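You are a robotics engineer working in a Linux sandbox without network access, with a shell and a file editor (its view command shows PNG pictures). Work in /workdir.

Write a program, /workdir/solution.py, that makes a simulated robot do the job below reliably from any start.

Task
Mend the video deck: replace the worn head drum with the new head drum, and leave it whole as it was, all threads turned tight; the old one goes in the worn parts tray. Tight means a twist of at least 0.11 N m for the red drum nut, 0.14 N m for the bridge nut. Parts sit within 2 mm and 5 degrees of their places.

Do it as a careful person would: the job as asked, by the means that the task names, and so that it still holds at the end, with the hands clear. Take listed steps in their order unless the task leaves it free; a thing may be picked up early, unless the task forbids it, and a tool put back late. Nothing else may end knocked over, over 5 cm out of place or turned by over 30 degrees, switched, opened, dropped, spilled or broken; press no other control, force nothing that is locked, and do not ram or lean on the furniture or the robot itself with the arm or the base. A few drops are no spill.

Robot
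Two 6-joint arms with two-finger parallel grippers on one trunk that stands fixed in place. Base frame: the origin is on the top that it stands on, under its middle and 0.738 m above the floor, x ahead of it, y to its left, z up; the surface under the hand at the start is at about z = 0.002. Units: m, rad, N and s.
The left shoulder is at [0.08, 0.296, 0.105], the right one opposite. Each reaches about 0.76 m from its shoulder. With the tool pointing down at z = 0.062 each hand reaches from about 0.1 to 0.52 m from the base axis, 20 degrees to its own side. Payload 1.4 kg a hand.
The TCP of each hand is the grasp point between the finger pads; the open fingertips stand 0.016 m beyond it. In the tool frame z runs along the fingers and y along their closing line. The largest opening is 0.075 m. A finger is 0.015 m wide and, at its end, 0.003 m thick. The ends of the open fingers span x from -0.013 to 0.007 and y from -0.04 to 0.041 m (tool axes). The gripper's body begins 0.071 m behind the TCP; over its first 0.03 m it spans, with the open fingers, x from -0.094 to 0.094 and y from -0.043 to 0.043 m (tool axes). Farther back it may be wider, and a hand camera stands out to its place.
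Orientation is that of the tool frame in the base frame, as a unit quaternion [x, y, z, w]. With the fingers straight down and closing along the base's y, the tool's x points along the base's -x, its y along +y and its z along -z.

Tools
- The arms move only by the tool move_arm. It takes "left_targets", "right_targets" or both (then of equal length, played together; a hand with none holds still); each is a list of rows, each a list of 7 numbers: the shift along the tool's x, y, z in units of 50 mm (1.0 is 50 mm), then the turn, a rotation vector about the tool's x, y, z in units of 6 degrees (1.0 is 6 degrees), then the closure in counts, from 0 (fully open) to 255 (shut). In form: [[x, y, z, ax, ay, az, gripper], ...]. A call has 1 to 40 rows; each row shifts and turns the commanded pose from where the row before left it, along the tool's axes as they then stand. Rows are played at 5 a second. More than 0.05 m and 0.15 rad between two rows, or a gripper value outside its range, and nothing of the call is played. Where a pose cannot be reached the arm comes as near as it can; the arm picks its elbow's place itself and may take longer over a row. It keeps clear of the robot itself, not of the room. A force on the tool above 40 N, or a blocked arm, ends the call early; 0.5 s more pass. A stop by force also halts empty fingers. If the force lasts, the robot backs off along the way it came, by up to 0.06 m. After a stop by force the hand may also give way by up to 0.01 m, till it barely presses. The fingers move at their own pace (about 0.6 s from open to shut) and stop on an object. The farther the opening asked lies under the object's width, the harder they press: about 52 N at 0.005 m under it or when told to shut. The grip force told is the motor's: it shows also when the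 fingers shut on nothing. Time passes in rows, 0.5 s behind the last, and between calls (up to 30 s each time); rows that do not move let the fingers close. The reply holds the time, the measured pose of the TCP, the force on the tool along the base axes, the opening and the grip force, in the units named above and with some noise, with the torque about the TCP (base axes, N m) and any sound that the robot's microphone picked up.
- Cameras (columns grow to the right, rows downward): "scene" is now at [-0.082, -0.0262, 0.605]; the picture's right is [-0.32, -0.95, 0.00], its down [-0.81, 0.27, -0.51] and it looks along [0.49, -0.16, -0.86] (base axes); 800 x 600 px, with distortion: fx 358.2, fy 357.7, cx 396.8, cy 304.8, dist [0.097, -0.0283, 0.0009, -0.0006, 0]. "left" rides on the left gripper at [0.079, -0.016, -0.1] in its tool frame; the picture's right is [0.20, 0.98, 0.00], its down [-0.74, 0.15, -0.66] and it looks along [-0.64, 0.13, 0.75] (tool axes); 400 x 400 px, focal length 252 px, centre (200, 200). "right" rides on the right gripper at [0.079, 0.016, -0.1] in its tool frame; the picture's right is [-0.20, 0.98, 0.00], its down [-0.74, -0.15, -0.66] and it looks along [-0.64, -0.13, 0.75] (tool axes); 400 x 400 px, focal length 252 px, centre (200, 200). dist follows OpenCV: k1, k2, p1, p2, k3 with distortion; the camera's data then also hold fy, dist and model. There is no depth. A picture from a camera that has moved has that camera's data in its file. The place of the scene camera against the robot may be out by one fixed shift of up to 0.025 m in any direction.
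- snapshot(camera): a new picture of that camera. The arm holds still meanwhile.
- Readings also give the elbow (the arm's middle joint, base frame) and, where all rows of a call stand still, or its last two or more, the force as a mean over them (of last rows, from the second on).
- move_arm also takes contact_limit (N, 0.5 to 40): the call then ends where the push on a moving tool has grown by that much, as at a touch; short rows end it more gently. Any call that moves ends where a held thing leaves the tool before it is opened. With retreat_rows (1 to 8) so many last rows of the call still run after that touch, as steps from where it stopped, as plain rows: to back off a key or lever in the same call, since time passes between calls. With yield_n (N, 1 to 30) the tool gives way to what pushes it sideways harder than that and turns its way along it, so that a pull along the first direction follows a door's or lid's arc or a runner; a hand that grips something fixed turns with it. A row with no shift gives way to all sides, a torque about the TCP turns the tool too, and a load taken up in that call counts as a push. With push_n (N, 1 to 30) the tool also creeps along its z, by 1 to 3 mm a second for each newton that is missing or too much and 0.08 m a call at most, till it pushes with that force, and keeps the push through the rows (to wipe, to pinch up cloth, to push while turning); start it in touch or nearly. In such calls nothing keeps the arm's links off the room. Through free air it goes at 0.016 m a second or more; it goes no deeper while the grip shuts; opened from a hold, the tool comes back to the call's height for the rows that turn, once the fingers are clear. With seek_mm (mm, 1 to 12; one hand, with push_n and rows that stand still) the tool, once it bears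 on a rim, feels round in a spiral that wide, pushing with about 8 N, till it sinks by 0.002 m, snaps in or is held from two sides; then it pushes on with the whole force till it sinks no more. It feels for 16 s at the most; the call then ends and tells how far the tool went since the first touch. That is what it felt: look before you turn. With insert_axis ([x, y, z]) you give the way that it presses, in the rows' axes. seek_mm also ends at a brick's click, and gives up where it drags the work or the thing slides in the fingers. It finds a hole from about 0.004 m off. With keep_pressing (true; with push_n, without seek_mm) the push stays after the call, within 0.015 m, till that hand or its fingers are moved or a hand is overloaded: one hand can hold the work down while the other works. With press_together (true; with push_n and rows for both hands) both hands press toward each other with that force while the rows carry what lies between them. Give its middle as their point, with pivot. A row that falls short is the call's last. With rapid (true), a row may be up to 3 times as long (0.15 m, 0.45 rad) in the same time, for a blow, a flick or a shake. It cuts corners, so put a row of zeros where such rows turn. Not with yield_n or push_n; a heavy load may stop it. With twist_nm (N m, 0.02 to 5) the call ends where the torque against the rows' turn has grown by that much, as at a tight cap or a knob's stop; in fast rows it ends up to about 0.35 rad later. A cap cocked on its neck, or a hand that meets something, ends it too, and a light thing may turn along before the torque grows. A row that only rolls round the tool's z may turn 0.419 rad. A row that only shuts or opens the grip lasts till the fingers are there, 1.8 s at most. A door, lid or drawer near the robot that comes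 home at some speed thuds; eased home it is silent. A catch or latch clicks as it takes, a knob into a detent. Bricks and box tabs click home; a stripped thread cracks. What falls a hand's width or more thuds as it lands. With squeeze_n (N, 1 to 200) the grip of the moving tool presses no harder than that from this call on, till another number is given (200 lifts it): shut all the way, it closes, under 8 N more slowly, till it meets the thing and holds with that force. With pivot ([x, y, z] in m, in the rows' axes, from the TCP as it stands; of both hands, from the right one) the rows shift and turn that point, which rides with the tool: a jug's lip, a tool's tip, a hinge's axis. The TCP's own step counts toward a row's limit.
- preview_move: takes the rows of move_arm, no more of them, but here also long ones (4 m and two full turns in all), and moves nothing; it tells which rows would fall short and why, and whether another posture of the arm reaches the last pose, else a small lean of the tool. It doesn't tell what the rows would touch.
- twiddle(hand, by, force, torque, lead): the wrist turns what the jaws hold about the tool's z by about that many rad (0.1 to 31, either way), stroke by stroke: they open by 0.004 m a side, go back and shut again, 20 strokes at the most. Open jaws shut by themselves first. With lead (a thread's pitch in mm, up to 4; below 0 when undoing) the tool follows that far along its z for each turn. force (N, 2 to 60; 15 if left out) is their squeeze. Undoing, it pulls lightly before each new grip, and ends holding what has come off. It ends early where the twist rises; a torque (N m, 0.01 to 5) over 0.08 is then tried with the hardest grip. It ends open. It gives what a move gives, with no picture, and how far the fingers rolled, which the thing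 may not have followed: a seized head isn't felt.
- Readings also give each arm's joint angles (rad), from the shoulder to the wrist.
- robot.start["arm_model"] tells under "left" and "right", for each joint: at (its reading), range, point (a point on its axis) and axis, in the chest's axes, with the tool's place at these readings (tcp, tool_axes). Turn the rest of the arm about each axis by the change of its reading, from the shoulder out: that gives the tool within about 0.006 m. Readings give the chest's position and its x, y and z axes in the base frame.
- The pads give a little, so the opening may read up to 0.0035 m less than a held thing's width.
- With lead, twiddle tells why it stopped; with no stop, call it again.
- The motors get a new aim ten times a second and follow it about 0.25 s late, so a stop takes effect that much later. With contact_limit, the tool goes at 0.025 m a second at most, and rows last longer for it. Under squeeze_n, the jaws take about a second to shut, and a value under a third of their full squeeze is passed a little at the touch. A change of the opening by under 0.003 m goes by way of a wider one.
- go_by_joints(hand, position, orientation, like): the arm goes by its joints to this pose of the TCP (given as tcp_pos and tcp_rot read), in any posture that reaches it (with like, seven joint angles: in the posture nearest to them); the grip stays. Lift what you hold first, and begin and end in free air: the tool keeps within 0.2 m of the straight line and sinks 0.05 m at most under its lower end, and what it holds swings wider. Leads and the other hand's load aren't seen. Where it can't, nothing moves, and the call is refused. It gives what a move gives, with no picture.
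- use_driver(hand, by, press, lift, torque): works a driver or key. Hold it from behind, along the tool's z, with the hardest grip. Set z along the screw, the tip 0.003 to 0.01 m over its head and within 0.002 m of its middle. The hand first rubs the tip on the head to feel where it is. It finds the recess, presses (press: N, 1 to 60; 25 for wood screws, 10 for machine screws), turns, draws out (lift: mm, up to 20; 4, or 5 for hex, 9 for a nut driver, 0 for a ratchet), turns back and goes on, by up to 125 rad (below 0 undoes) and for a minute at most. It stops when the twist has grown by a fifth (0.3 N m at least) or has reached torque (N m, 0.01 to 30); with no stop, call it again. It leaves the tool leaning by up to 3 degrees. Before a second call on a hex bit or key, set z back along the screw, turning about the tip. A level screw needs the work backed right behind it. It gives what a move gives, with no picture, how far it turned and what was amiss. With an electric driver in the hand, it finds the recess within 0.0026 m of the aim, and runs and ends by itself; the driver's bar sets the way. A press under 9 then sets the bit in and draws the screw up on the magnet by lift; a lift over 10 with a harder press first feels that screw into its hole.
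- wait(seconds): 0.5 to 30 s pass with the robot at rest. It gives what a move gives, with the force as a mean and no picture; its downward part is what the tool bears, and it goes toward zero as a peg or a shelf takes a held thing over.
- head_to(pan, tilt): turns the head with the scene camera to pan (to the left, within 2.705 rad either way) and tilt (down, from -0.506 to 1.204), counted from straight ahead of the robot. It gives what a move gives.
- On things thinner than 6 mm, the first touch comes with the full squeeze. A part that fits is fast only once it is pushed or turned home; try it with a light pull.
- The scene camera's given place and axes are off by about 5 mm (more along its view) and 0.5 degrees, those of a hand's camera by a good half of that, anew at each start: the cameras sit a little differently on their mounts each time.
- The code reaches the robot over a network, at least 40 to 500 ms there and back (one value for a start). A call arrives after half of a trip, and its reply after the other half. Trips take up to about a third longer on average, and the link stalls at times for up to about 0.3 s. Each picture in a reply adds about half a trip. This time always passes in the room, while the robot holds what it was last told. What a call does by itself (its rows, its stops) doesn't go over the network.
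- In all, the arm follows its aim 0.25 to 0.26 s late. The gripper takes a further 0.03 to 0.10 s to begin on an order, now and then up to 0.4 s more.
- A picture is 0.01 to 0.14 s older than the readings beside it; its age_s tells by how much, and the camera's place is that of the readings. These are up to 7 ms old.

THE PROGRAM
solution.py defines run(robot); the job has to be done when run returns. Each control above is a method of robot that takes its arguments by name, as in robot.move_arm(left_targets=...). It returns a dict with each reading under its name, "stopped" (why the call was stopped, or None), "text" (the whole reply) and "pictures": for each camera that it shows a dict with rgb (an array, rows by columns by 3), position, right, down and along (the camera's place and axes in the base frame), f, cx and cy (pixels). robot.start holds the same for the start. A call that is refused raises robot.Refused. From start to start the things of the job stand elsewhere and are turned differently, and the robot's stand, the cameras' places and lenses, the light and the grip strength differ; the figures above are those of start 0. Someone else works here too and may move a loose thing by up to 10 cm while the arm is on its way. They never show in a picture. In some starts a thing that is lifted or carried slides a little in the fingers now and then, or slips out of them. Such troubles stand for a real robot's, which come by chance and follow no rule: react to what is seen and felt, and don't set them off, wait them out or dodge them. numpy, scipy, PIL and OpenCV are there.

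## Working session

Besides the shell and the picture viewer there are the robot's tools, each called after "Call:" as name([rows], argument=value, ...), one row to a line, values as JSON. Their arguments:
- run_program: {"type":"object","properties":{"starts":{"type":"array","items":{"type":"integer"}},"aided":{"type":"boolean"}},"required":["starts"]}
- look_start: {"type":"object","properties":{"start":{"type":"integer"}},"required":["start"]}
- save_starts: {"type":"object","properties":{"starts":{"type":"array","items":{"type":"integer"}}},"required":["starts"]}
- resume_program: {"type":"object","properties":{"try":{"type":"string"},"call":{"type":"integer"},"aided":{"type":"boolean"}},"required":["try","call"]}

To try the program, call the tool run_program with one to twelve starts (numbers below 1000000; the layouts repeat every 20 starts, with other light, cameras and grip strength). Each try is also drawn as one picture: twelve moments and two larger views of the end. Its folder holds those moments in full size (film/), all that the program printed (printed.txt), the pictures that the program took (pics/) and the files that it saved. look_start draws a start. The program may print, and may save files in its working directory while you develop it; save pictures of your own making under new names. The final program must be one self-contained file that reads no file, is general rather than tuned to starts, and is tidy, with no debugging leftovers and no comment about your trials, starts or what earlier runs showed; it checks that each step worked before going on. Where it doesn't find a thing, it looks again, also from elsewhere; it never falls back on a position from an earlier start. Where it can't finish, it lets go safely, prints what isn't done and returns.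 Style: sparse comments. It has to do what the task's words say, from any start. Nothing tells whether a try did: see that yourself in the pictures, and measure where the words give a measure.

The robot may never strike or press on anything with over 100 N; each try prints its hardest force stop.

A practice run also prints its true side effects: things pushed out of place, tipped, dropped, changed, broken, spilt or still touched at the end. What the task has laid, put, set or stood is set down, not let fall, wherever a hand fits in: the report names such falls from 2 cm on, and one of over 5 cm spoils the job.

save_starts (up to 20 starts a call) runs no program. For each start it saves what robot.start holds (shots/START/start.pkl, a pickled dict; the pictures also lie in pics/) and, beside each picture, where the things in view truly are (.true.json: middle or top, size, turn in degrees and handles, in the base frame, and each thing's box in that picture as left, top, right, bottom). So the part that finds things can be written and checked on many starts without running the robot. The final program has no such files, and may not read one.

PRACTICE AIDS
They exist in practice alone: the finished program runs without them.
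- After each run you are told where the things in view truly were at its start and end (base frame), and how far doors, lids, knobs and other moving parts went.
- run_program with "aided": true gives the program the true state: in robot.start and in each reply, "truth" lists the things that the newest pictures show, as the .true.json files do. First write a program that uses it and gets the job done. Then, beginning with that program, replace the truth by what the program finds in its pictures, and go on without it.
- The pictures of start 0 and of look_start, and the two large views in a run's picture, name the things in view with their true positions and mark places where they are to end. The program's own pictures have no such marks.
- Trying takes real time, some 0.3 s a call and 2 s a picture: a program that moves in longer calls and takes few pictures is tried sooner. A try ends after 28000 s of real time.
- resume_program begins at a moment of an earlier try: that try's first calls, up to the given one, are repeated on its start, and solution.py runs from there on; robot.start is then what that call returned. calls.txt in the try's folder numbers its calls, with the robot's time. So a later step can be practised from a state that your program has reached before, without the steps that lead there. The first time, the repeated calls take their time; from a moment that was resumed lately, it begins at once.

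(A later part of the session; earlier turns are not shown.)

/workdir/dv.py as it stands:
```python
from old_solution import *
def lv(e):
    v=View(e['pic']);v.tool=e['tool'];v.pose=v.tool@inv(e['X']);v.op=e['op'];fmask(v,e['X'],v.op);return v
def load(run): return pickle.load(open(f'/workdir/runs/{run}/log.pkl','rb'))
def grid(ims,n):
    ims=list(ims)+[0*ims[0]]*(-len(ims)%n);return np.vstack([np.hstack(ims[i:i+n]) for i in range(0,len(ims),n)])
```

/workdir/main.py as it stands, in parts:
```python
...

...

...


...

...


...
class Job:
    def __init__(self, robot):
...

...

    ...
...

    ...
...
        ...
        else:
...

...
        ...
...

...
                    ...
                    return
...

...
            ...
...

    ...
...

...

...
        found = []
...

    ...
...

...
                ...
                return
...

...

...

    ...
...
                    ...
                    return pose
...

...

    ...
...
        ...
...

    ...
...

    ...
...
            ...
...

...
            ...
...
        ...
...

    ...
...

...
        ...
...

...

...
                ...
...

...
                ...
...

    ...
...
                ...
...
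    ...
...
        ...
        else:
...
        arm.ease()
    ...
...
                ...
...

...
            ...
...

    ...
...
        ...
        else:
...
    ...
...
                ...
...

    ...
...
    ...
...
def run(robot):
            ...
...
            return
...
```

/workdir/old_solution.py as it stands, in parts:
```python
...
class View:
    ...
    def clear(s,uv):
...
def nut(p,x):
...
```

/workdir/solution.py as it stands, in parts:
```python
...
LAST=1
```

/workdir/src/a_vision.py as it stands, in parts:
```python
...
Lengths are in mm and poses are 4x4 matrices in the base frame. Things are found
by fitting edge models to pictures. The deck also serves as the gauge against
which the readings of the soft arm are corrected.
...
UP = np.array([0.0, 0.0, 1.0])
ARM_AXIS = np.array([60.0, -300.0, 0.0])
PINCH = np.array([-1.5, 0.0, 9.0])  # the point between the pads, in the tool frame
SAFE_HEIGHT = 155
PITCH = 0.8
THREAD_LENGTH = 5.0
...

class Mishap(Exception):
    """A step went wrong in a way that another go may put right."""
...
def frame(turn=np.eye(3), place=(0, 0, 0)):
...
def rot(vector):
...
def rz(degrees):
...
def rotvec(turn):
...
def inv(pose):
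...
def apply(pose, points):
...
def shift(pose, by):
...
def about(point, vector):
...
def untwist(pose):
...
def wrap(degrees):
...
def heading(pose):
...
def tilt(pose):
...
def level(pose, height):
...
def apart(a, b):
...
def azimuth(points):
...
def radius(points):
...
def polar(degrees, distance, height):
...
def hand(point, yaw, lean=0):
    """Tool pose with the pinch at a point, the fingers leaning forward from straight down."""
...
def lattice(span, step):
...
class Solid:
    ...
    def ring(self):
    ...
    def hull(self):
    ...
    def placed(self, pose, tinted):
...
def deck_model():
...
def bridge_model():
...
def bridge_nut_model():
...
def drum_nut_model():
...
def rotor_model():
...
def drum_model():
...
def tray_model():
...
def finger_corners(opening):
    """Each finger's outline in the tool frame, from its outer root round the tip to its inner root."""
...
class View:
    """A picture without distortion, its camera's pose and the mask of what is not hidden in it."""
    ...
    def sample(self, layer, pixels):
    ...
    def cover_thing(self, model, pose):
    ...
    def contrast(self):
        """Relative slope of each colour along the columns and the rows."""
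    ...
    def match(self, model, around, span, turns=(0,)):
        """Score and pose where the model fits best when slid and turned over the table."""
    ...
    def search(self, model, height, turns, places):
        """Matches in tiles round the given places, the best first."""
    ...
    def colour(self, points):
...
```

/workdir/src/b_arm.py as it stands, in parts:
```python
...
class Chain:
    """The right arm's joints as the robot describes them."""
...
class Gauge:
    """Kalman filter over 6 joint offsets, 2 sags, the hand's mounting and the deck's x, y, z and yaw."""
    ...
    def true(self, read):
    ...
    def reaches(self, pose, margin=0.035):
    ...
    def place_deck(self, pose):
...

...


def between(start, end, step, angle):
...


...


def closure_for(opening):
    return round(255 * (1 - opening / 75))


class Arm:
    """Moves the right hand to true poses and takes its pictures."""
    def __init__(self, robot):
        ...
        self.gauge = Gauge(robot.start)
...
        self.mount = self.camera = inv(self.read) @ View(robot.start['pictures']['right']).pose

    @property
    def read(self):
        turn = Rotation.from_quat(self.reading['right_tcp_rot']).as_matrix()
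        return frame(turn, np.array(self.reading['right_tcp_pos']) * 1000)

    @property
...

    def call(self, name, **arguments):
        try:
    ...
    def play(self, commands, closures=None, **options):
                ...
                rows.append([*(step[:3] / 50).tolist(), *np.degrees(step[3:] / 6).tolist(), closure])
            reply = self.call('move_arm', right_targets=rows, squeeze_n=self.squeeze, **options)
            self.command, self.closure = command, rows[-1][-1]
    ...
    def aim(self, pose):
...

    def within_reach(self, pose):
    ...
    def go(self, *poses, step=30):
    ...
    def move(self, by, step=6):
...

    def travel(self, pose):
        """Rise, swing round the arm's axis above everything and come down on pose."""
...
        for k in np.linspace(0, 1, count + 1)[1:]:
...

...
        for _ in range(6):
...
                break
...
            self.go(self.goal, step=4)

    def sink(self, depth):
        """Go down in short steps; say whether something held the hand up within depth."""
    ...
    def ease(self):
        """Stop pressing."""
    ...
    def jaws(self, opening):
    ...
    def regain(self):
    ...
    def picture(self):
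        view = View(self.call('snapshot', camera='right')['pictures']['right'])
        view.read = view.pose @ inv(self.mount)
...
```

```bash
cd /workdir/src; python3 - <<'E'
import re
s=open('b_arm.py').read()
s=s.replace("self.command, self.goal, self.trim = self.read, self.at, np.zeros(3)","self.command, self.goal, self.trim = self.read, self.at, np.zeros(4)")
s=s.replace("self.closure, self.adrift = 0, False","self.closure, self.squeeze, self.adrift = 0, SQUEEZE, False")
s=s.replace("squeeze_n=SQUEEZE","squeeze_n=self.squeeze")
s=s.replace("""        return shift(self.gauge.aim(pose), self.trim)
""","""        turn = about(apply(pose, PINCH), UP * np.radians(self.trim[3]))
        return shift(self.gauge.aim(turn @ pose), self.trim[:3])
""")
a=s.index("    def travel(self, pose):");b=s.index("    def sink(self")
s=s[:a]+'''    def travel(self, pose):
        """Rise, swing round the arm's axis above everything and come down on pose."""
        bearings = [azimuth(end[:3, 3]) for end in (self.goal, pose)]
        swings = [about(ARM_AXIS, UP * np.radians(bearing)) for bearing in bearings]
        first, last = inv(swings[0]) @ self.goal, inv(swings[1]) @ pose
        for end in first, last:
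            end[0, 3], end[2, 3] = min(end[0, 3], ARM_AXIS[0] + 500), max(end[2, 3], SAFE_HEIGHT)
        count = max(len(between(first, last, 25, 0.1)), int(abs(bearings[1] - bearings[0]) / 4) + 1)
        path = between(self.goal, swings[0] @ first, 27, 1)
        for k in np.linspace(0, 1, count + 1)[1:]:
            path.append(about(ARM_AXIS, UP * np.radians(np.interp(k, (0, 1), bearings))) @ blend(first, last, k))
        self.trim = np.zeros(4)
        self.go(*path, *between(path[-1], pose, 27, 1))

    def settle(self, tolerance=1.0):
        """Work off the lag of the soft joints in x, y, z and yaw."""
        for _ in range(6):
            at = self.at
            miss = np.r_[apply(self.goal, PINCH) - apply(at, PINCH), wrap(heading(self.goal) - heading(at))]
            if np.abs(miss * [1, 1, 0.7, 1]).max() < tolerance:
                break
            self.trim = np.clip(self.trim + 0.9 * miss, -14, 14)
            self.go(self.goal, step=4)

'''+s[b:]
a=s.index("def between(");b=s.index("class Arm:")
s=s[:a]+'''def blend(start, end, k):
    turn = rotvec(end[:3, :3] @ start[:3, :3].T)
    return frame(rot(turn * k) @ start[:3, :3], start[:3, 3] * (1 - k) + end[:3, 3] * k)


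def between(start, end, step, angle):
    way = untwist(inv(start) @ end)
    count = int(np.ceil(max(1, np.linalg.norm(way[:3]) / step, np.linalg.norm(way[3:]) / angle)))
    return [blend(start, end, k) for k in np.linspace(0, 1, count + 1)[1:]]


def swivel(pose, centre, degrees, rise=0, step=18):
    parts = np.linspace(0, 1, int(abs(degrees) / step) + 2)[1:]
    return [shift(about(centre, UP * np.radians(degrees * k)) @ pose, UP * rise * k) for k in parts]


def closure_for(opening):
    return round(255 * (1 - opening / 75))


'''+s[b:s.rindex("def closure_for")]
s=s.replace('''    def call(self, name''','''    @property
    def torque(self):
        return self.reading['right_wrist_torque'][2]

    def call(self, name''')
open('b_arm.py','w').write(s)
s=open('a_vision.py').read().replace("SQUEEZE = 30","SQUEEZE = 35");open('a_vision.py','w').write(s)
E
cat > c_job.py <<'E'
# ---------------------------------------------------------------- the job

LOOSE = [20, 20, 20, 0.1, 0.1, 0.1]
STANDBY = hand(polar(-92, 215, 165), -92, 10)
TABLE = [place for place in lattice(500, 100) + [400, -250, 0] if 130 < radius(place) < 730 and place[0] > 50]
HEAD_AIMS = (-0.55, 0.9), (-0.15, 0.9), (-0.95, 0.8)
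MAP_CORNER, MAP_STEP = np.array([60.0, -780.0, 0.0]), 3
MAP = MAP_CORNER + MAP_STEP * np.dstack([*np.indices((160, 200)), np.zeros((160, 200))])


class Thing:
    """Something that lies loose. It looks the same when turned by period degrees (0: by any)."""
    threaded = seated = False

    def __init__(self, name, model, period):
        self.name, self.model, self.period = name, model, period
        self.turns = np.arange(0, period, 200 / model[0].size.max()) if period else [0]
        self.pose = self.anchor = None

    def spread(self, side, height):
        """Prior for a fit. A nut is too small to show its tilt or its distance well."""
        if self.threaded:
            return [side, side, height, 0.005, 0.005, 1e-4]
        return [4, 4, 4, 0.06, 0.06, 0.1 if self.period else 1e-4]


class Part(Thing):
    """A part of the deck, which goes over a stud or spindle that ends at height tip."""

    def __init__(self, name, model, period, seat, tip, hold, opening, torque=None):
        super().__init__(name, model, period)
        self.seat, self.entry, self.hold = frame(place=seat), tip - seat[2], np.array(hold, float)
        self.width, self.opening = 2 * model[0].size.min(), opening
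        self.torque, self.threaded, self.seated = torque, torque is not None, True
        self.bearing = self.swing = self.lean = self.grasp = None


def hand_points(opening):
    corners = np.array(finger_corners(opening))
    fingers = np.vstack([*corners, *(corners[:, 1:] + corners[:, :-1]) / 2])
    return np.vstack([fingers, [(x, y, -71) for x in (-60, 0, 50, 94) for y in (-43, 0, 43)]])


class Job:
    def __init__(self, robot):
        self.arm = Arm(robot)
        self.nuts = [Part(f'{end} bridge nut', bridge_nut_model(), 0, (x, 25, 103), 111, (0, 0, 11), 37, 0.14)
                     for end, x in (('first', -64), ('second', 64))]
        self.bridge = Part('bridge', bridge_model(), 180, (0, 25, 91), 111, (-8, 0, 8), 48)
        self.drum_nut = Part('drum nut', drum_nut_model(), 0, (0, 25, 76), 84, (0, 0, 11), 39, 0.11)
        self.rotor = Part('rotor', rotor_model(), 40, (0, 25, 66), 84, (0, 0, 8.5), 58)
        self.worn, self.new = (Part(f'{age} head drum', drum_model(), 0, (0, 25, 44), 84, (0, 0, 10), 75)
                               for age in ('worn', 'new'))
        self.new.seated = False
        self.tray = Thing('tray', tray_model(), 90)
        self.covers = [*self.nuts, self.bridge, self.drum_nut, self.rotor]
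        self.parts = [*self.covers, self.worn, self.new]
        self.carried = self.held = self.gripped = None
        self.scene_shift, self.room, self.deck_known = np.zeros(3), None, False

    def steps(self):
        yield 'find the deck, the tray and the new head drum', self.prepare
        for part in self.covers:
            yield f'take off the {part.name}', partial(self.set_aside, part)
        yield 'put the worn head drum in the tray', self.discard
        for part in [self.new, *self.covers[::-1]]:
            yield f'fit the {part.name}', partial(self.refit, part)
        yield 'check the work', self.review

    @property
    def deck(self):
        return self.arm.gauge.deck()

    # ------------------------------------------------------------ the deck

    def stack(self, tinted=(), skip=None):
        """The deck's model with the parts that are on it."""
        return deck_model() + [solid.placed(part.seat, part in tinted) for part in self.parts
                               if part.seated and part is not skip for solid in part.model]

    def overview(self, aim):
        self.arm.travel(STANDBY)
        self.arm.call('head_to', pan=aim[0], tilt=aim[1])
        view = View(self.arm.call('snapshot', camera='scene')['pictures']['scene'])
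        view.pose = shift(view.pose, self.scene_shift)
        return view

    def find_deck(self):
        """Find the deck from above, then gauge the arm against it from several sides."""
        model = self.stack(tinted=[self.bridge, *self.nuts])
        places = [place for place in TABLE if radius(place) < 520 and abs(azimuth(place)) < 65]
        for aim in HEAD_AIMS:
            view = self.overview(aim)
            tiles = view.search(model, 0, range(0, 360, 10), places)[:4]
            starts = [view.match(model, pose, 12, range(-6, 7, 2))[1] for _, pose in tiles]
            fit = max((view.track(model, start, [5, 5, 15, 0.005, 0.005, 0.05], (4, 3, 2)) for start in starts),
                      key=lambda fit: fit.share)
            if fit.share > 0.45:
                break
        else:
            raise Mishap('the deck is not in sight')
        self.arm.gauge.place_deck(fit.pose)
        centre = fit.pose[:3, 3] * [1, 1, 0]
        bearing = azimuth(centre)
        for out, aside, height, yaw, lean in [(-50, 0, 175, 0, 5), (-10, 30, 150, -70, 10), (40, 10, 152, 0, 22),
                                              (0, -40, 145, 70, 10), (-60, 0, 200, 0, 20), (-100, 0, 145, 0, 0)]:
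            point = centre + rz(bearing) @ [max(out, 215 - radius(centre)), aside, height]
            self.arm.go(hand(point, bearing + yaw, lean)) if self.deck_known else self.arm.travel(hand(point, bearing, lean))
            self.watch_deck(self.look(), model=model)
        correction = self.deck[:3, 3] - fit.pose[:3, 3]
        self.scene_shift = self.scene_shift + correction
        view.pose = shift(view.pose, correction)
        for part in self.parts:
            self.plan(part)
        return view

    def watch_deck(self, view, part=None, model=None):
        """Correct the gauge by this picture; return the deck's pose as it shows at the part's seat."""
        gauge, model = self.arm.gauge, model or self.stack()
        fit = view.track(model, self.deck, LOOSE, (5, 3, 2, 2), gauge.CENTRE)
        if fit.share < 0.65:
            start = view.match(model, self.deck, 60, range(-12, 13, 3))[1]
            fit = view.track(model, start, LOOSE, (10, 6, 4, 3, 2, 2), gauge.CENTRE)
        self.deck_known = fit.share > 0.5
        if not self.deck_known:
            raise Mishap('the deck is not where it was')
        seen = inv(view.tool) @ fit.pose
        if not gauge.update(view.read, seen, fit.cov):
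            gauge.place_deck(fit.pose)
            gauge.update(view.read, seen, fit.cov)
        view.tool = gauge.true(view.read)
        view.pose = view.tool @ self.arm.camera
        if part is None:
            return self.deck
        seat = part.seat[:3, 3]
        local = view.track(model, self.deck, [2, 2, 1, 0.003, 0.003, 0.005], (4, 2, 2), seat).pose
        return level(local @ frame(place=seat), apply(local, seat)[2]) @ frame(place=-seat)

    def plan(self, part):
        """Choose the widest swing and the least lean with which the arm can work at the part's seat."""
        seat = self.deck @ part.seat
        bearing = azimuth(seat[:3, 3])
        if not part.threaded:
            bearing += (heading(self.deck) - bearing + 90) % 180 - 90
        point = seat[:3, 3] + rz(bearing) @ part.hold
        for swing in (60, 45, 35) if part.threaded else (0,):
            for lean in range(0, 21, 3):
                if all(self.arm.gauge.reaches(hand(point + UP * lift, bearing + k * swing, lean))
                       for lift in (part.entry + 4, 0) for k in (0, -1, 1)):
                    part.bearing, part.swing, part.lean = bearing, swing, lean
                    part.grasp = inv(seat) @ hand(point, bearing, lean)
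                    return
        raise Mishap(f'the seat of the {part.name} is out of reach')

    def sight_seated(self, part, lift=0):
        """The part's pose on its stud or spindle, and its height over its seat."""
        view = self.look()
        seat = self.watch_deck(view, part) @ part.seat
        fits = [view.track(part.model, shift(seat, UP * lift) @ frame(rz(turn)), part.spread(0.3, 4), (8, 5, 3, 2))
                for turn in (range(-16, 17, 8) if part is self.rotor else [0])]
        fit = max(fits, key=lambda fit: fit.share)
        if fit.share < 0.5 or apart(fit.pose, seat) > 4:
            part.seated, part.pose, part.anchor = False, level(seat, 0), None
            raise Mishap(f'the {part.name} is not on its seat')
        return fit.pose, fit.pose[2, 3] - seat[2, 3]

    # ------------------------------------------------------------ loose things

    def look(self):
        view = self.arm.look()
        if self.carried:
            self.check_grip(view)
            view.cover_thing(self.carried.model, view.tool @ self.held)
        return view

    def sight(self, view, thing, guess):
        """Fit a loose thing round a guess, flat or else propped up on something."""
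        fit = view.track(thing.model, guess, thing.spread(5, 0.3), (9, 5, 3, 2))
        if fit.share < 0.8:
            start = view.match(thing.model, level(guess, guess[2, 3]), 60, thing.turns)[1]
            starts = [start]
            if thing is not self.tray and not thing.threaded:
                starts += [view.match(thing.model, start @ about(10 * UP, rz(way) @ [0.25, 0, 0]), 8)[1]
                           for way in range(0, 360, 60)]
            fit = max([fit] + [view.track(thing.model, start, thing.spread(5, 6), (8, 5, 3, 2)) for start in starts],
                      key=lambda fit: fit.share)
        if fit.share < 0.6 or self.is_other(thing, fit.pose):
            return False
        thing.pose, thing.anchor = fit.pose, (view.read, inv(view.tool) @ fit.pose)
        return True

    def is_other(self, thing, pose):
        """Whether something of the same look is known to be there."""
        for twins in self.nuts, (self.worn, self.new):
            for twin in twins:
                if thing in twins and twin is not thing and twin is not self.carried:
                    there = self.deck @ twin.seat if twin.seated else twin.pose
                    if there is not None and apart(there, pose) < 0.7 * twin.width:
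                        return True
        return False

    def candidates(self, view, thing, places):
        """Likely places in a wide picture. Drawings have paper round them, real things the table."""
        found = []
        for score, pose in view.search(thing.model, 4, thing.turns, places):
            around = view.colour(apply(pose, thing.model[0].ring()[0] * 1.5))
            if (score > 0.4 and np.ptp(around) > 0.17 * around.max() and radius(pose[:3, 3]) < 700
                    and not self.is_other(thing, pose) and all(apart(pose, other) > 40 for other in found)):
                found.append(pose)
        return found[:2]

    def guesses(self, thing):
        if thing.anchor:
            pose = self.arm.gauge.true(thing.anchor[0]) @ thing.anchor[1]
            thing.pose = level(pose, pose[2, 3]) if thing.threaded else pose
        if thing.pose is not None:
            last = thing.pose
            yield last
            self.hover(last, 170)
            yield from self.candidates(self.look(), thing, last[:3, 3] + lattice(100, 100))
        for aim in HEAD_AIMS:
            yield from self.candidates(self.overview(aim), thing, TABLE)
        for bearing in range(-60, 61, 30):
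            self.arm.travel(hand(polar(bearing, 260, 210), bearing, 5))
            yield from self.candidates(self.look(), thing, TABLE)

    def hover(self, pose, height):
        """Go where the hand's camera sees a place from steeply above."""
        bearing, distance = azimuth(pose[:3, 3]), radius(pose[:3, 3])
        if distance > 480:
            tool = hand(polar(bearing, min(distance - 30, 490), max(height, 110)), bearing + 90)
        else:
            tool = hand(polar(bearing, max(distance, 215), height), bearing)
        while self.gap(apply(tool, hand_points(75))).min() < 25:
            tool = shift(tool, 10 * UP)
        self.arm.travel(tool)

    def locate(self, thing):
        for guess in self.guesses(thing):
            self.hover(guess, 110 if thing is self.tray else 75)
            if self.sight(self.look(), thing, guess):
                return
        raise Mishap(f'the {thing.name} is not in sight')

    def gap(self, points, skip=None):
        """Distance of points from the deck and from the loose things."""
        things = [(self.stack(), self.deck)]
        things += [(thing.model[:2], thing.pose) for thing in [self.tray, *self.parts]
                   if thing.pose is not None and not thing.seated and thing not in (skip, self.carried)]
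        return np.min([solid.gap(apply(inv(pose), points)) for model, pose in things for solid in model], 0)

    def map_table(self):
        """Note how far each point beside the deck is from anything but bare table."""
        seen, rough = np.zeros((2, *MAP.shape[:2]), bool)
        for bearing in -28, -55:
            self.arm.travel(hand(polar(bearing, 255, 210), bearing))
            view = self.arm.look()
            pixels = view.pixels(MAP)
            seen |= view.sample(view.free, pixels)
            rough |= view.sample(np.linalg.norm(view.contrast(), axis=2), pixels) > 0.16
        patches = cv2.connectedComponents((seen & ~rough).astype(np.uint8), connectivity=4)[1]
        at_the_arm = patches[(radius(MAP) < 230) & (np.abs(azimuth(MAP) + 30) < 25) & (patches > 0)]
        self.room = MAP_STEP * cv2.distanceTransform(np.isin(patches, at_the_arm).astype(np.uint8), cv2.DIST_L2, 5)

    def room_at(self, points):
        cells = np.rint((points - MAP_CORNER) / MAP_STEP).astype(int)[..., :2].clip(0, np.subtract(self.room.shape, 1))
        return np.minimum(self.room[cells[..., 0], cells[..., 1]], self.gap(points * [1, 1, 0]) - 16)

    def choose_spot(self, part):
        """A bare place near the deck where the carried part can be laid and taken up again."""
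        spots = MAP[::3, ::3].reshape(-1, 3)
        spots = spots[(np.abs(radius(spots) - 330) < 110) & (self.room_at(spots) > part.width / 2 + 10)]
        flat = frame(rz(-heading(inv(self.held))))
        steep = np.radians(max(0, 180 - tilt(inv(self.held)) - 42))
        flat = shift(frame(rot([0, steep, 0])) @ flat, UP * np.sin(steep) * part.width / 2)
        for spot in spots[np.argsort(np.linalg.norm(spots - self.deck[:3, 3], axis=1) + 0.5 * radius(spots))]:
            for turn in 0, 30, -30, 60, -60:
                pose = frame(rz(azimuth(spot) + turn), spot + UP) @ flat
                tool = pose @ inv(self.held)
                points = apply(tool, hand_points(part.opening))
                low = np.vstack([apply(pose, part.model[0].hull()), points[points[:, 2] < 22]])
                if (self.room_at(low).min() > 9 and self.gap(points).min() > 15 and self.arm.gauge.reaches(tool)
                        and self.arm.gauge.reaches(hand(spot + 30 * UP, azimuth(spot) + turn, part.lean))
                        and radius(points).min() > 115):
                    return pose
        raise Mishap(f'there is no room for the {part.name}')

    def choose_grasp(self, part):
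        """Turn and extra lean for taking a loose part: reachable, clear and as upright as can be."""
        options = []
        for turn in range(0, 360, part.period or 15):
            pose = part.pose @ frame(rz(turn))
            askew = abs(wrap(heading(pose @ part.grasp) - azimuth(pose[:3, 3])))
            for lean in range(0, 61, 3) if askew < 100 else ():
                grasp = part.grasp @ about(PINCH, [0, -np.radians(lean), 0])
                if self.arm.gauge.reaches(pose @ grasp, 0.06):
                    points = apply(pose @ grasp, hand_points(part.opening))
                    gap = min(self.gap(points, part).min(), points[:, 2].min() + 8, radius(points).min() - 100)
                    options.append((lean + askew / 20 + 5 * max(0, 8 - gap), turn, lean, pose, grasp))
                    break
        if not options:
            raise Mishap(f'the {part.name} is out of reach')
        return min(options)[2:]

    # ------------------------------------------------------------ taking and laying down

    def close_on(self, part, pose):
        self.arm.jaws(0)
        if abs(self.arm.width + 0.7 - part.width) > 2.5:
            raise Mishap(f'the fingers missed the {part.name}')
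        self.carry(part, pose)

    def carry(self, part, pose):
        self.gripped = inv(self.arm.at) @ pose
        self.gripped[1, 3] = 0
        self.carried, self.held, part.seated, part.anchor = part, self.gripped, False, None
        view = self.arm.look()
        fit = view.track(part.model, view.tool @ self.gripped, part.spread(2, 0.35))
        if fit.share > 0.6:
            self.held = self.gripped = inv(view.tool) @ fit.pose

    def check_grip(self, view):
        """See how the carried part lies in the fingers now."""
        part = self.carried
        if self.arm.width < part.width - 5:
            raise Mishap(f'the {part.name} slipped out')
        fits = [view.track(part.model, view.tool @ self.gripped, part.spread(0.4, 3), (9, 5, 3, 2))]
        if fits[0].share < 0.75:
            for angle in np.radians(range(-20, 21, 10)):
                start = view.match(part.model, view.tool @ about(PINCH, [0, angle, 0]) @ self.gripped, 10)[1]
                fits.append(view.track(part.model, start, part.spread(4, 4)))
        fit = max(fits, key=lambda fit: fit.share)
        if fit.share > 0.6:
            self.held = inv(view.tool) @ fit.pose
        return fit.share > 0.6

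    def release(self):
        part, self.carried = self.carried, None
        self.arm.jaws(part.opening)

    def pick(self, part):
        """Take a loose part; return the extra lean that this needed."""
        arm = self.arm
        arm.jaws(75)
        self.locate(part)
        lean, part.pose, grasp = self.choose_grasp(part)
        arm.jaws(part.opening)
        arm.travel(shift(part.pose @ grasp, 32 * UP))
        for _ in range(4):
            before = part.pose
            if lean < 20 and not self.sight(self.look(), part, part.pose):
                raise Mishap(f'the {part.name} has been moved')
            if np.abs(untwist(inv(before) @ part.pose) * [1, 1, 1, 40, 40, 40]).max() > 6:
                raise Mishap(f'the {part.name} has been moved')
            if np.linalg.norm(apply(arm.at, PINCH) - apply(part.pose @ grasp, PINCH)) < 1.6:
                break
            arm.go(part.pose @ grasp, step=6)
            arm.settle()
        self.close_on(part, part.pose)
        arm.move(30 * UP, step=8)
        self.look()
        return lean

    def set_down(self, part, pose):
        arm = self.arm
        landed = arm.sink(arm.at[2, 3] - (pose @ inv(self.held))[2, 3] + 12)
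        arm.ease()
        rests = arm.at @ self.held
        if not landed or abs(rests[2, 3] - pose[2, 3]) > 8:
            self.room[np.linalg.norm(MAP - pose[:3, 3], axis=2) < 60] = 0
            raise Mishap(f'the {part.name} found no footing')
        part.pose = level(rests, rests[2, 3] - np.sin(np.radians(tilt(pose))) * part.width / 2)
        self.release()
        arm.move(30 * UP, step=10)
        if tilt(pose) < 1 and not self.sight(self.look(), part, part.pose):
            raise Mishap(f'the {part.name} is not where it was laid')

    def park(self, part):
        pose = self.choose_spot(part)
        self.arm.travel(shift(pose @ inv(self.held), 16 * UP))
        self.look()
        self.set_down(part, pose)

    # ------------------------------------------------------------ work at the deck

    def close_in(self, part, turn=0, lift=0):
        """Bring the open fingers round a part on the deck; return its pose and height over its seat."""
        arm, grasp = self.arm, frame(rz(turn)) @ part.grasp
        arm.jaws(part.opening)
        tool = shift(self.deck @ part.seat @ grasp, UP * (lift + 20))
        if apart(arm.goal, tool) > 10:
            arm.travel(shift(tool, UP * (SAFE_HEIGHT - tool[2, 3])))
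            tool = shift(self.watch_deck(self.look(), part) @ part.seat @ grasp, UP * (lift + 20))
        arm.go(tool, step=15)
        pose, height = self.sight_seated(part, lift)
        arm.go(level(pose, pose[2, 3]) @ frame(rz(heading(self.deck @ part.seat) - heading(pose))) @ grasp, step=6)
        arm.settle()
        return pose, height

    def strokes(self, nut, sense, count, short=0):
        """Take a new grip and turn the nut, count times; sense 1 undoes it, -1 does it up."""
        arm, poses, closures = self.arm, [self.arm.goal], []
        arm.trim[[0, 1, 3]] = 0
        for _ in range(count):
            centre = apply(poses[-1], PINCH)
            back = swivel(poses[-1], centre, wrap(nut.bearing - heading(poses[-1])) - sense * nut.swing)
            degrees = sense * (2 * nut.swing - short)
            forth = swivel(back[-1], centre, degrees, PITCH * degrees / 360)
            poses += [poses[-1], *back, back[-1], back[-1], *forth, forth[-1]]
            closures += [closure_for(nut.opening)] * (len(back) + 2) + [255] * (len(forth) + 2)
        arm.goal = poses[-1]
        arm.play([arm.aim(pose) for pose in poses[1:]], closures, rapid=True)
        if count and abs(arm.width + 0.7 - nut.width) > 2.5:
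            raise Mishap(f'the fingers missed the {nut.name}')

    def comes_away(self):
        """Pull lightly and say whether the hand rises."""
        arm = self.arm
        goal, height = arm.goal, arm.at[2, 3]
        arm.go(shift(goal, UP * (height - goal[2, 3] + 10)), step=5)
        if arm.at[2, 3] - height > 3:
            return True
        arm.go(goal, step=5)
        return False

    def unscrew(self, nut):
        pose, height = self.close_in(nut, -nut.swing)
        stroke = PITCH * nut.swing / 180
        self.strokes(nut, 1, max(0, int((THREAD_LENGTH - 1 - max(height, 0)) / stroke)))
        for _ in range(int(3 / stroke)):
            self.strokes(nut, 1, 1)
            on_tip = inv(self.arm.at) @ level(pose, pose[2, 3] - height + THREAD_LENGTH)
            if self.comes_away():
                return self.carry(nut, self.arm.at @ on_tip @ frame(rz(nut.swing)))
        raise Mishap(f'the {nut.name} does not come off')

    def draw_off(self, part):
        """Lift the carried part clear of its stud or spindle, unless it is stuck there."""
        arm = self.arm
        while (arm.at @ self.held)[2, 3] < part.seat[2, 3] + part.entry + 4:
            arm.move(7 * UP)
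            if arm.goal[2, 3] - arm.at[2, 3] > 16:
                arm.ease()
                part.seated = True
                self.release()
                raise Mishap(f'the {part.name} is stuck')

    def take(self, part):
        if self.carried is part:
            return
        if not part.seated:
            self.pick(part)
            return
        if part.threaded:
            self.unscrew(part)
        else:
            pose, _ = self.close_in(part)
            if part is self.rotor:
                turn = frame(rz(heading(pose) - heading(self.deck @ part.seat)))
                part.seat, part.grasp = part.seat @ turn, inv(turn) @ part.grasp
            self.close_on(part, pose)
        self.draw_off(part)

    def align(self, part, lift):
        """Bring the carried part's hole over its stud or spindle; return the seat's pose."""
        arm = self.arm
        for attempt in range(5):
            view = arm.look()
            if not self.check_grip(view):
                self.park(part)
                raise Mishap(f'the {part.name} lies askew in the fingers')
            view.cover_thing(part.model, view.tool @ self.held)
            seat = self.watch_deck(view, part) @ part.seat @ frame(rz(part.swing))
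            miss = untwist(inv(shift(seat, UP * lift)) @ arm.at @ self.held)
            if attempt == 4 or np.abs(miss * [1, 1, 0.25, 0, 0, 64 * (part is self.bridge)]).max() < 0.55:
                return seat
            arm.go(shift(seat, UP * lift) @ inv(self.held), step=8)
            arm.settle(0.35)

    def stir(self, reach):
        goal = self.arm.goal
        spiral = [rz(45 * k) @ [reach * min(1, k / 8), 0, 0] for k in range(1, 17)]
        self.arm.go(*[shift(goal, offset) for offset in spiral], goal)

    def insert(self, part):
        """Lower the carried part over its stud or spindle until it is seated or its thread has taken."""
        arm = self.arm
        tool = self.deck @ part.seat @ frame(rz(part.swing)) @ inv(self.held)
        arm.travel(shift(tool, UP * max(SAFE_HEIGHT - 10 - tool[2, 3], part.entry + 12)))
        seat = self.align(part, part.entry + 3)
        for reach in 0, 2.5, 4:
            if reach:
                self.stir(reach)
            arm.sink((arm.at @ self.held)[2, 3] - seat[2, 3] + 4)
            if part.threaded:
                centre = (arm.at @ self.held)[:3, 3]
                arm.go(*swivel(arm.goal, centre, -2 * part.swing, step=6.5))
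                if not self.comes_away():
                    break
                arm.go(*swivel(shift(arm.goal, 4 * UP), centre, 2 * part.swing, step=6.5))
                seat = self.align(part, part.entry + 3)
                arm.sink(part.entry + 3)
            elif (arm.at @ self.held)[2, 3] - seat[2, 3] < 2:
                arm.move(-4 * UP)
                break
        else:
            raise Mishap(f'the {part.name} does not go on')
        arm.ease()
        part.seated = True
        self.release()

    def tighten(self, nut):
        arm = self.arm
        _, height = self.close_in(nut, nut.swing, THREAD_LENGTH / 2)
        arm.go(*swivel(arm.goal, apply(arm.goal, PINCH), -10, step=5), step=6)
        idle = arm.torque
        stroke = PITCH * nut.swing / 180
        self.strokes(nut, -1, max(0, int((min(height, THREAD_LENGTH) - 0.3) / stroke)))
        for _ in range(int(3 / stroke)):
            self.strokes(nut, -1, 1, short=18)
            twists = []
            for pose in swivel(arm.goal, apply(arm.goal, PINCH), -18, step=6.5):
                arm.go(pose)
                twists.append(arm.torque - idle)
            if np.median(twists) > nut.torque + 0.05:
                return arm.jaws(nut.opening)
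        raise Mishap(f'the {nut.name} does not get tight')

    def check_seated(self, part):
        arm = self.arm
        arm.move(22 * UP, step=10)
        pose, height = self.sight_seated(part)
        if abs(height) > 2 or tilt(pose) > 4:
            self.take(part)
            raise Mishap(f'the {part.name} was not down on its seat')

    # ------------------------------------------------------------ the steps

    def prepare(self):
        arm = self.arm
        for bearing in -42, -32, -52:
            arm.travel(hand(polar(bearing, 225, 75), bearing, -10))
            if arm.place_camera():
                break
        else:
            raise Mishap("the hand's camera does not show the fingers")
        view = self.find_deck()
        for thing in self.tray, self.new:
            found = [pose for pose in self.candidates(view, thing, TABLE)
                     if self.gap(pose[None, :3, 3], thing).min() > 10]
            if found:
                thing.pose = found[0]
            else:
                self.locate(thing)
        self.map_table()

    def set_aside(self, part):
        self.take(part)
        self.park(part)

    def discard(self):
        arm, drum, tray = self.arm, self.worn, self.tray
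        self.take(drum)
        self.locate(tray)
        for _ in range(3):
            centre = tray.pose[:3, 3]
            bearing = azimuth(centre)
            yaw = bearing + (heading(tray.pose) - bearing + 45) % 90 - 45
            point = centre + rz(yaw) @ [np.clip(215 - radius(centre), 0, 18), 0, 4]
            pose = frame(rz(yaw - heading(inv(self.held))), point)
            arm.go(shift(pose @ inv(self.held), 50 * UP))
            if not self.sight(self.look(), tray, tray.pose):
                break
            if np.linalg.norm(tray.pose[:3, 3] - centre) < 4:
                arm.move(-34 * UP, step=12)
                return self.set_down(drum, pose)
        raise Mishap('the tray has been moved')

    def refit(self, part):
        if not part.seated:
            if self.carried is not part and self.pick(part) > 6:
                self.park(part)
                self.pick(part)
            self.insert(part)
        if part.threaded:
            self.tighten(part)
        self.check_seated(part)

    def review(self):
        if self.carried is self.worn:
            self.discard()
        self.arm.jaws(75)
        self.locate(self.tray)
        self.locate(self.worn)
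        if np.abs((inv(self.tray.pose) @ self.worn.pose)[:2, 3]).max() > 33:
            self.discard()
        self.arm.travel(STANDBY)

    # ------------------------------------------------------------ when things go wrong

    def recover(self):
        """Get the hand up into free air and take stock of what it still holds."""
        arm, part = self.arm, self.carried
        if part and arm.call('wait', seconds=1) and arm.width < part.width - 5:
            last = arm.at @ self.held
            part.seated = apart(last, self.deck @ part.seat) < 5
            part.pose, self.carried = level(last, 1), None
        if not self.carried:
            arm.jaws(min(75, arm.width + 14))
        elif apart(arm.at @ self.held, self.deck @ part.seat) < 15:
            self.draw_off(part)
        arm.move(25 * UP, step=10)
        arm.travel(shift(arm.goal, UP * max(0, SAFE_HEIGHT - arm.goal[2, 3])))
        if arm.adrift:
            arm.regain()
        if self.room is not None and not self.deck_known:
            self.find_deck()

    def attempt(self, step, tries=6):
        """Do a step, with fresh goes after mishaps; return the last mishap if it will not work."""
        mishap = None
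        for _ in range(tries):
            try:
                if mishap:
                    self.recover()
                return step()
            except Mishap as error:
                mishap = error
        return mishap

    def withdraw(self):
        self.recover()
        if self.carried:
            self.park(self.carried)
        self.arm.travel(STANDBY)


def run(robot):
    job = Job(robot)
    steps = list(job.steps())
    for done, (_, step) in enumerate(steps):
        mishap = job.attempt(step)
        if mishap:
            job.attempt(job.withdraw, tries=3)
            print(f'Stopped because {mishap}. Not done:', '; '.join(name for name, _ in steps[done:]))
            return
    print('The new head drum is in, the deck is whole and the worn drum is in the tray.')
E
cat > dev.py <<'E'


# ================================================================ practice-only tracing
import pickle, sys, time, traceback, functools
np.set_printoptions(precision=1, suppress=True, linewidth=200)
LOG = []; J = [None]; CALLS = [0]; DEPTH = [0]
def pp(T): return f'{T[:3,3]} {Rotation.from_matrix(T[:3,:3]).as_euler("xyz",degrees=True)}'
def say(*a): print(' ' * DEPTH[0] + ' '.join(map(str, a)))
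_call = Arm.call
def call(self, name, **k):
    CALLS[0] += 1; r = _call(self, name, **k)
    for l in r['text'].split('\n'):
        if l and not l.startswith(('left_', 'right_', 'time_s', 'chest', 'head', 'right joints allow', 'taken')): say('>>', l[:260])
    if name == 'snapshot':
        j = J[0]; LOG.append(dict(call=CALLS[0], cam=k['camera'], pic=r['pictures'][k['camera']], state=self.gauge.state.copy(), mount=self.mount, camera=self.camera, width=self.width, held=j.held, carried=j.carried and j.carried.name, truth=r.get('truth')))
        say(f'[pic {len(LOG)-1} call {CALLS[0]}]')
    return r
Arm.call = call
_play = Arm.play
def play(self, commands, closures=None, **o):
    try: _play(self, commands, closures, **o)
    finally:
        r = self.reading; at = self.at; D = self.gauge.deck()
        say(f"c{CALLS[0]} t{r['time_s']} n{len(commands)} deck{apply(inv(D) @ at, PINCH)} h{heading(at):.1f} l{180-tilt(at):.1f} lag{self.read[:3,3]-self.command[:3,3]}{np.degrees(rotvec(self.read[:3,:3] @ self.command[:3,:3].T))} F{r['right_ft_force']} Mz{self.torque} w{self.width:.1f}")
Arm.play = play
def trace(cls, name, after=None):
    f = getattr(cls, name)
    @functools.wraps(f)
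    def g(self, *a, **k):
        say(name, *[x.name for x in a if isinstance(x, Thing)], *[round(x, 1) for x in a if isinstance(x, (int, float))]) if not after else None
        DEPTH[0] += 1
        try: r = f(self, *a, **k)
        except Mishap as e:
            if not hasattr(e, 'said'): e.said = 1; say('!! MISHAP', e, 'call', CALLS[0])
            raise
        finally: DEPTH[0] -= 1
        if after: say(name, after(self, r, *a, **k))
        return r
    setattr(cls, name, g)
for n in 'find_deck locate pick set_down park close_in unscrew draw_off align stir insert tighten check_seated recover map_table overview'.split(): trace(Job, n)
SH = []
_track = View.track
def track(self, *a, **k):
    f = _track(self, *a, **k); SH.append(round(f.share, 2)); return f
View.track = track
def shares():
    s = list(map(float, SH[-9:])); SH.clear(); return s
trace(Job, 'watch_deck', lambda j, r, v, part=None, model=None: f'{shares()} deck {j.deck[:3,3]} {heading(j.deck):.2f} res {(r @ part.seat)[:3,3]-(j.deck @ part.seat)[:3,3] if part else ""} {heading(r)-heading(j.deck):.2f}')
trace(Job, 'sight', lambda j, r, v, t, g: f'{t.name} {r} {shares()} guess {g[:3,3]} -> {pp(t.pose) if r else ""}')
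trace(Job, 'sight_seated', lambda j, r, p, *a: f'{p.name} {shares()} h {r[1]:.2f} {pp(inv(j.deck @ p.seat) @ r[0])}')
trace(Job, 'check_grip', lambda j, r, v: f'{r} {shares()} {pp(j.held)}')
trace(Job, 'carry', lambda j, r, p, pose: f'{p.name} {shares()} {pp(j.held)}')
trace(Job, 'plan', lambda j, r, p: f'{p.name} {p.bearing:.0f} {p.swing} {p.lean}')
trace(Job, 'choose_spot', lambda j, r, p: pp(r))
trace(Job, 'choose_grasp', lambda j, r, p: f'{r[0]} {pp(r[1] @ r[2])}')
trace(Job, 'candidates', lambda j, r, v, t, pl: f'{t.name} {[p[:3,3] for p in r]}')
trace(Job, 'comes_away', lambda j, r: r)
trace(Arm, 'place_camera', lambda a, r: f'{r} {shares()} {a.camera[:3,3]}')
_update = Gauge.update
def update(self, *a):
    r = _update(self, *a)
    if not r: say('!! gauge update rejected')
    return r
Gauge.update = update
def keep(job, k):
    robot = job.arm.robot; job.arm.robot = None
    pickle.dump((dict(vars(job), arm=None, nuts=None, covers=None, parts=None, carried=None, bridge=None, drum_nut=None, rotor=None, worn=None, new=None, tray=None),
                 {a: b for a, b in vars(job.arm).items() if a != 'gauge'}, {a: b for a, b in vars(job.arm.gauge).items() if a != 'chain'}, vars(job.arm.gauge.chain),
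                 [{a: b for a, b in vars(t).items() if a not in ('model', 'turns', 'hold', 'opening')} for t in job.parts + [job.tray]], CALLS[0]), open(f'step{k}.pkl', 'wb'))
    job.arm.robot = robot
def revive(robot, path):
    d, arm, gauge, chain, things, CALLS[0] = pickle.load(open(path, 'rb'))
    init = Arm.__init__; Arm.__init__ = lambda s, r: None; job = Job(robot); Arm.__init__ = init
    vars(job).update({a: b for a, b in d.items() if b is not None}); vars(job.arm).update(arm); job.arm.robot = robot
    job.arm.gauge = Gauge.__new__(Gauge); vars(job.arm.gauge).update(gauge); job.arm.gauge.chain = Chain.__new__(Chain); vars(job.arm.gauge.chain).update(chain)
    for t, v in zip(job.parts + [job.tray], things): vars(t).update(v)
    return job
def run(robot):
    real = sys.stdout; sys.stdout = open('out.txt', 'w', buffering=1); t0 = time.time()
    try:
        job = J[0] = revive(robot, f'/workdir/runs/{RESUME[0]}/step{RESUME[1]}.pkl') if RESUME else Job(robot)
        for k, (name, step) in enumerate(job.steps()):
            if RESUME and k < RESUME[1] or k in SKIP: continue
            if k >= LAST: break
            print(f'=== STEP {k} {name} call {CALLS[0]} t {job.arm.reading["time_s"]} real {time.time()-t0:.0f}'); keep(job, k)
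            mishap = job.attempt(step, TRIES)
            if mishap:
                print('=== GAVE UP', mishap); print('GAVE UP in', name, mishap, file=real); break
        else: print('all steps done', file=real)
        if 'extra' in globals(): extra(job)
        print(f'=== END call {CALLS[0]} t {job.arm.reading["time_s"]} real {time.time()-t0:.0f}')
    except Exception:
        traceback.print_exc(file=sys.stdout); print(traceback.format_exc()[-400:], file=real)
    finally:
        pickle.dump(LOG, open('log.pkl', 'wb')); sys.stdout.flush()
        print('mishaps:', [l.strip()[10:] for l in open('out.txt') if 'MISHAP' in l], file=real); sys.stdout = real
E
cat > /workdir/mk.sh <<'E'
#!/bin/bash
# usage: mk.sh final | mk.sh "RESUME=None;LAST=99" [extra.py]
cd /workdir; cat src/a_vision.py src/b_arm.py src/c_job.py > main.py
if [ "$1" = final ]; then cp main.py solution.py; else ( cat main.py src/dev.py; echo "RESUME=None;LAST=99;SKIP=();TRIES=4"; echo "$1"; shift; cat "$@" /dev/null ) > solution.py; fi
python3 -c "import solution"
E
cd /workdir; cp solution.py old_solution.py; sed -i 's/from solution import/from old_solution import/' dv.py; ./mk.sh "LAST=1"; wc -l main.py
cat > t5.py <<'E'
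from main import *
import pickle,json,glob,time
class R: pass
for f in sorted(glob.glob('runs/008_start*/pics/005_scene.png')):
    r=R();r.start=pickle.load(open('shots/0/start.pkl','rb'));j=Job(r)
    m=json.load(open(f[:-3]+'json'));m['rgb']=cv2.imread(f)[...,::-1];view=View(m);t=time.time()
    model = j.stack(tinted=[j.bridge, *j.nuts])
    places = [place for place in TABLE if radius(place) < 520 and abs(azimuth(place)) < 65]
    tiles = view.search(model, 0, range(0, 360, 10), places)[:4]
    starts = [view.match(model, pose, 12, range(-6, 7, 2))[1] for _, pose in tiles]
    fits=[view.track(model, start, [5, 5, 15, 0.005, 0.005, 0.05], (4, 3, 2)) for start in starts]
    print(f,len(places),len(TABLE),round(time.time()-t,1));
    for (s,p),ft in zip(tiles,fits): print('  ',round(s,2),round(ft.share,2),ft.pose[:3,3].round(),round(heading(ft.pose)))
    j.arm.gauge.place_deck(max(fits,key=lambda f:f.share).pose)
    for th in j.tray,j.new:
        t=time.time();print('  ',th.name,[(round(float(s),2),p[:2,3].round().tolist()) for s,p in view.search(th.model,4,th.turns,TABLE)[:4]],[p[:2,3].round().tolist() for p in j.candidates(view,th,TABLE)],round(time.time()-t,1))
E
export OMP_NUM_THREADS=1; python3 t5.py
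```

```text
1362 main.py
runs/008_start14/pics/005_scene.png 30 71 10.1
   0.8 0.9 [ 440. -251.    1.] -33
   0.49 0.89 [ 441. -251.    0.] -33
   0.38 0.47 [ 466. -209.    2.] 147
   0.35 0.19 [ 385. -209.    0.] -40
   tray [(0.88, [246.0, -123.0]), (0.73, [251.0, -121.0]), (0.49, [411.0, -212.0]), (0.45, [465.0, -291.0])] [[246.0, -123.0], [340.0, -210.0]] 14.1
   new head drum [(0.47, [594.0, -294.0]), (0.47, [320.0, -130.0]), (0.46, [406.0, -513.0]), (0.46, [523.0, -250.0])] [[320.0, -130.0], [406.0, -513.0]] 0.3
runs/008_start21/pics/005_scene.png 30 71 11.2
   0.83 0.91 [ 400. -253.   16.] -59
   0.48 0.48 [ 455. -232.    5.] 120
   0.32 0.2 [ 365. -187.    4.] -55
   0.3 0.12 [ 449. -326.    4.] -59
   tray [(0.95, [264.0, -6.0]), (0.6, [280.0, 2.0]), (0.46, [391.0, -254.0]), (0.46, [423.0, -304.0])] [[264.0, -6.0], [423.0, -304.0]] 19.1
   new head drum [(0.66, [556.0, -406.0]), (0.63, [471.0, -260.0]), (0.53, [552.0, -334.0]), (0.52, [550.0, -335.0])] [[556.0, -406.0], [471.0, -260.0]] 0.4
runs/008_start3/pics/005_scene.png 30 71 11.7
   0.74 0.87 [ 409. -257.    0.] -34
   0.35 0.27 [ 341. -212.   -0.] -33
   0.33 0.2 [ 469. -297.    0.] -34
   0.3 0.17 [ 498. -328.   -4.] -44
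   tray [(0.92, [228.0, -91.0]), (0.74, [228.0, -99.0]), (0.52, [438.0, -299.0]), (0.48, [440.0, -299.0])] [[228.0, -91.0]] 15.9
   new head drum [(0.5, [555.0, -301.0]), (0.44, [449.0, -228.0]), (0.44, [561.0, -304.0]), (0.43, [488.0, -256.0])] [[561.0, -304.0], [488.0, -256.0]] 0.4
runs/008_start30/pics/005_scene.png 30 71 13.5
   0.71 0.88 [ 308. -253.    1.] -34
   0.32 0.19 [ 238. -208.    2.] -33
   0.31 0.43 [ 339. -213.   -3.] 147
   0.31 0.12 [ 255. -201.   -4.] -47
   tray [(0.96, [175.0, -75.0]), (0.49, [336.0, -298.0]), (0.46, [337.0, -300.0]), (0.45, [196.0, -99.0])] [[175.0, -75.0]] 22.5
   new head drum [(0.53, [465.0, -440.0]), (0.52, [332.0, -226.0]), (0.48, [438.0, -297.0]), (0.41, [457.0, -307.0])] [[465.0, -440.0]] 0.5
runs/008_start7/pics/005_scene.png 30 71 12.6
   0.84 0.9 [ 424. -231.    5.] -72
   0.54 0.55 [ 476. -217.    2.] 108
   0.33 0.15 [ 529. -313.    0.] 125
   0.32 0.15 [ 417. -173.    0.] -84
   tray [(0.98, [249.0, -69.0]), (0.94, [251.0, -70.0]), (0.46, [485.0, -274.0]), (0.44, [427.0, -286.0])] [[249.0, -69.0]] 21.6
   new head drum [(0.77, [384.0, -509.0]), (0.53, [557.0, -312.0]), (0.52, [524.0, -183.0]), (0.5, [490.0, -235.0])] [[384.0, -509.0], [557.0, -312.0]] 0.5
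runs/008_start8/pics/005_scene.png 30 71 11.3
   0.82 0.9 [ 416. -235.    9.] -70
   0.53 0.55 [ 469. -221.    3.] 110
   0.32 0.18 [ 493. -344.   -1.] -41
   0.31 0.12 [ 411. -194.    2.] 148
   tray [(0.9, [261.0, -55.0]), (0.79, [250.0, -55.0]), (0.49, [476.0, -279.0]), (0.44, [444.0, -212.0])] [[261.0, -55.0]] 16.3
   new head drum [(0.55, [549.0, -320.0]), (0.5, [554.0, -317.0]), (0.45, [517.0, -190.0]), (0.45, [482.0, -238.0])] [[549.0, -320.0], [517.0, -190.0]] 0.4
```

```bash
cd /workdir; wc -l src/*.py; cat > e12.py <<'E'
Job.candidates=lambda s,v,t,p:[frame(place=[900,900,0])]
def extra(job):
    arm=job.arm
    def lag():
        for d in ([8,0,0],[-16,0,0],[8,8,0],[0,-16,0],[0,8,8],[0,0,-8]): arm.move(np.array(d,float))
    arm.travel(hand(polar(-40,300,150),-40));lag();print('REGAIN');arm.regain();lag()
E
./mk.sh "LAST=1" e12.py
```

```text
  438 src/a_vision.py
  277 src/b_arm.py
  647 src/c_job.py
   96 src/dev.py
 1458 total
```

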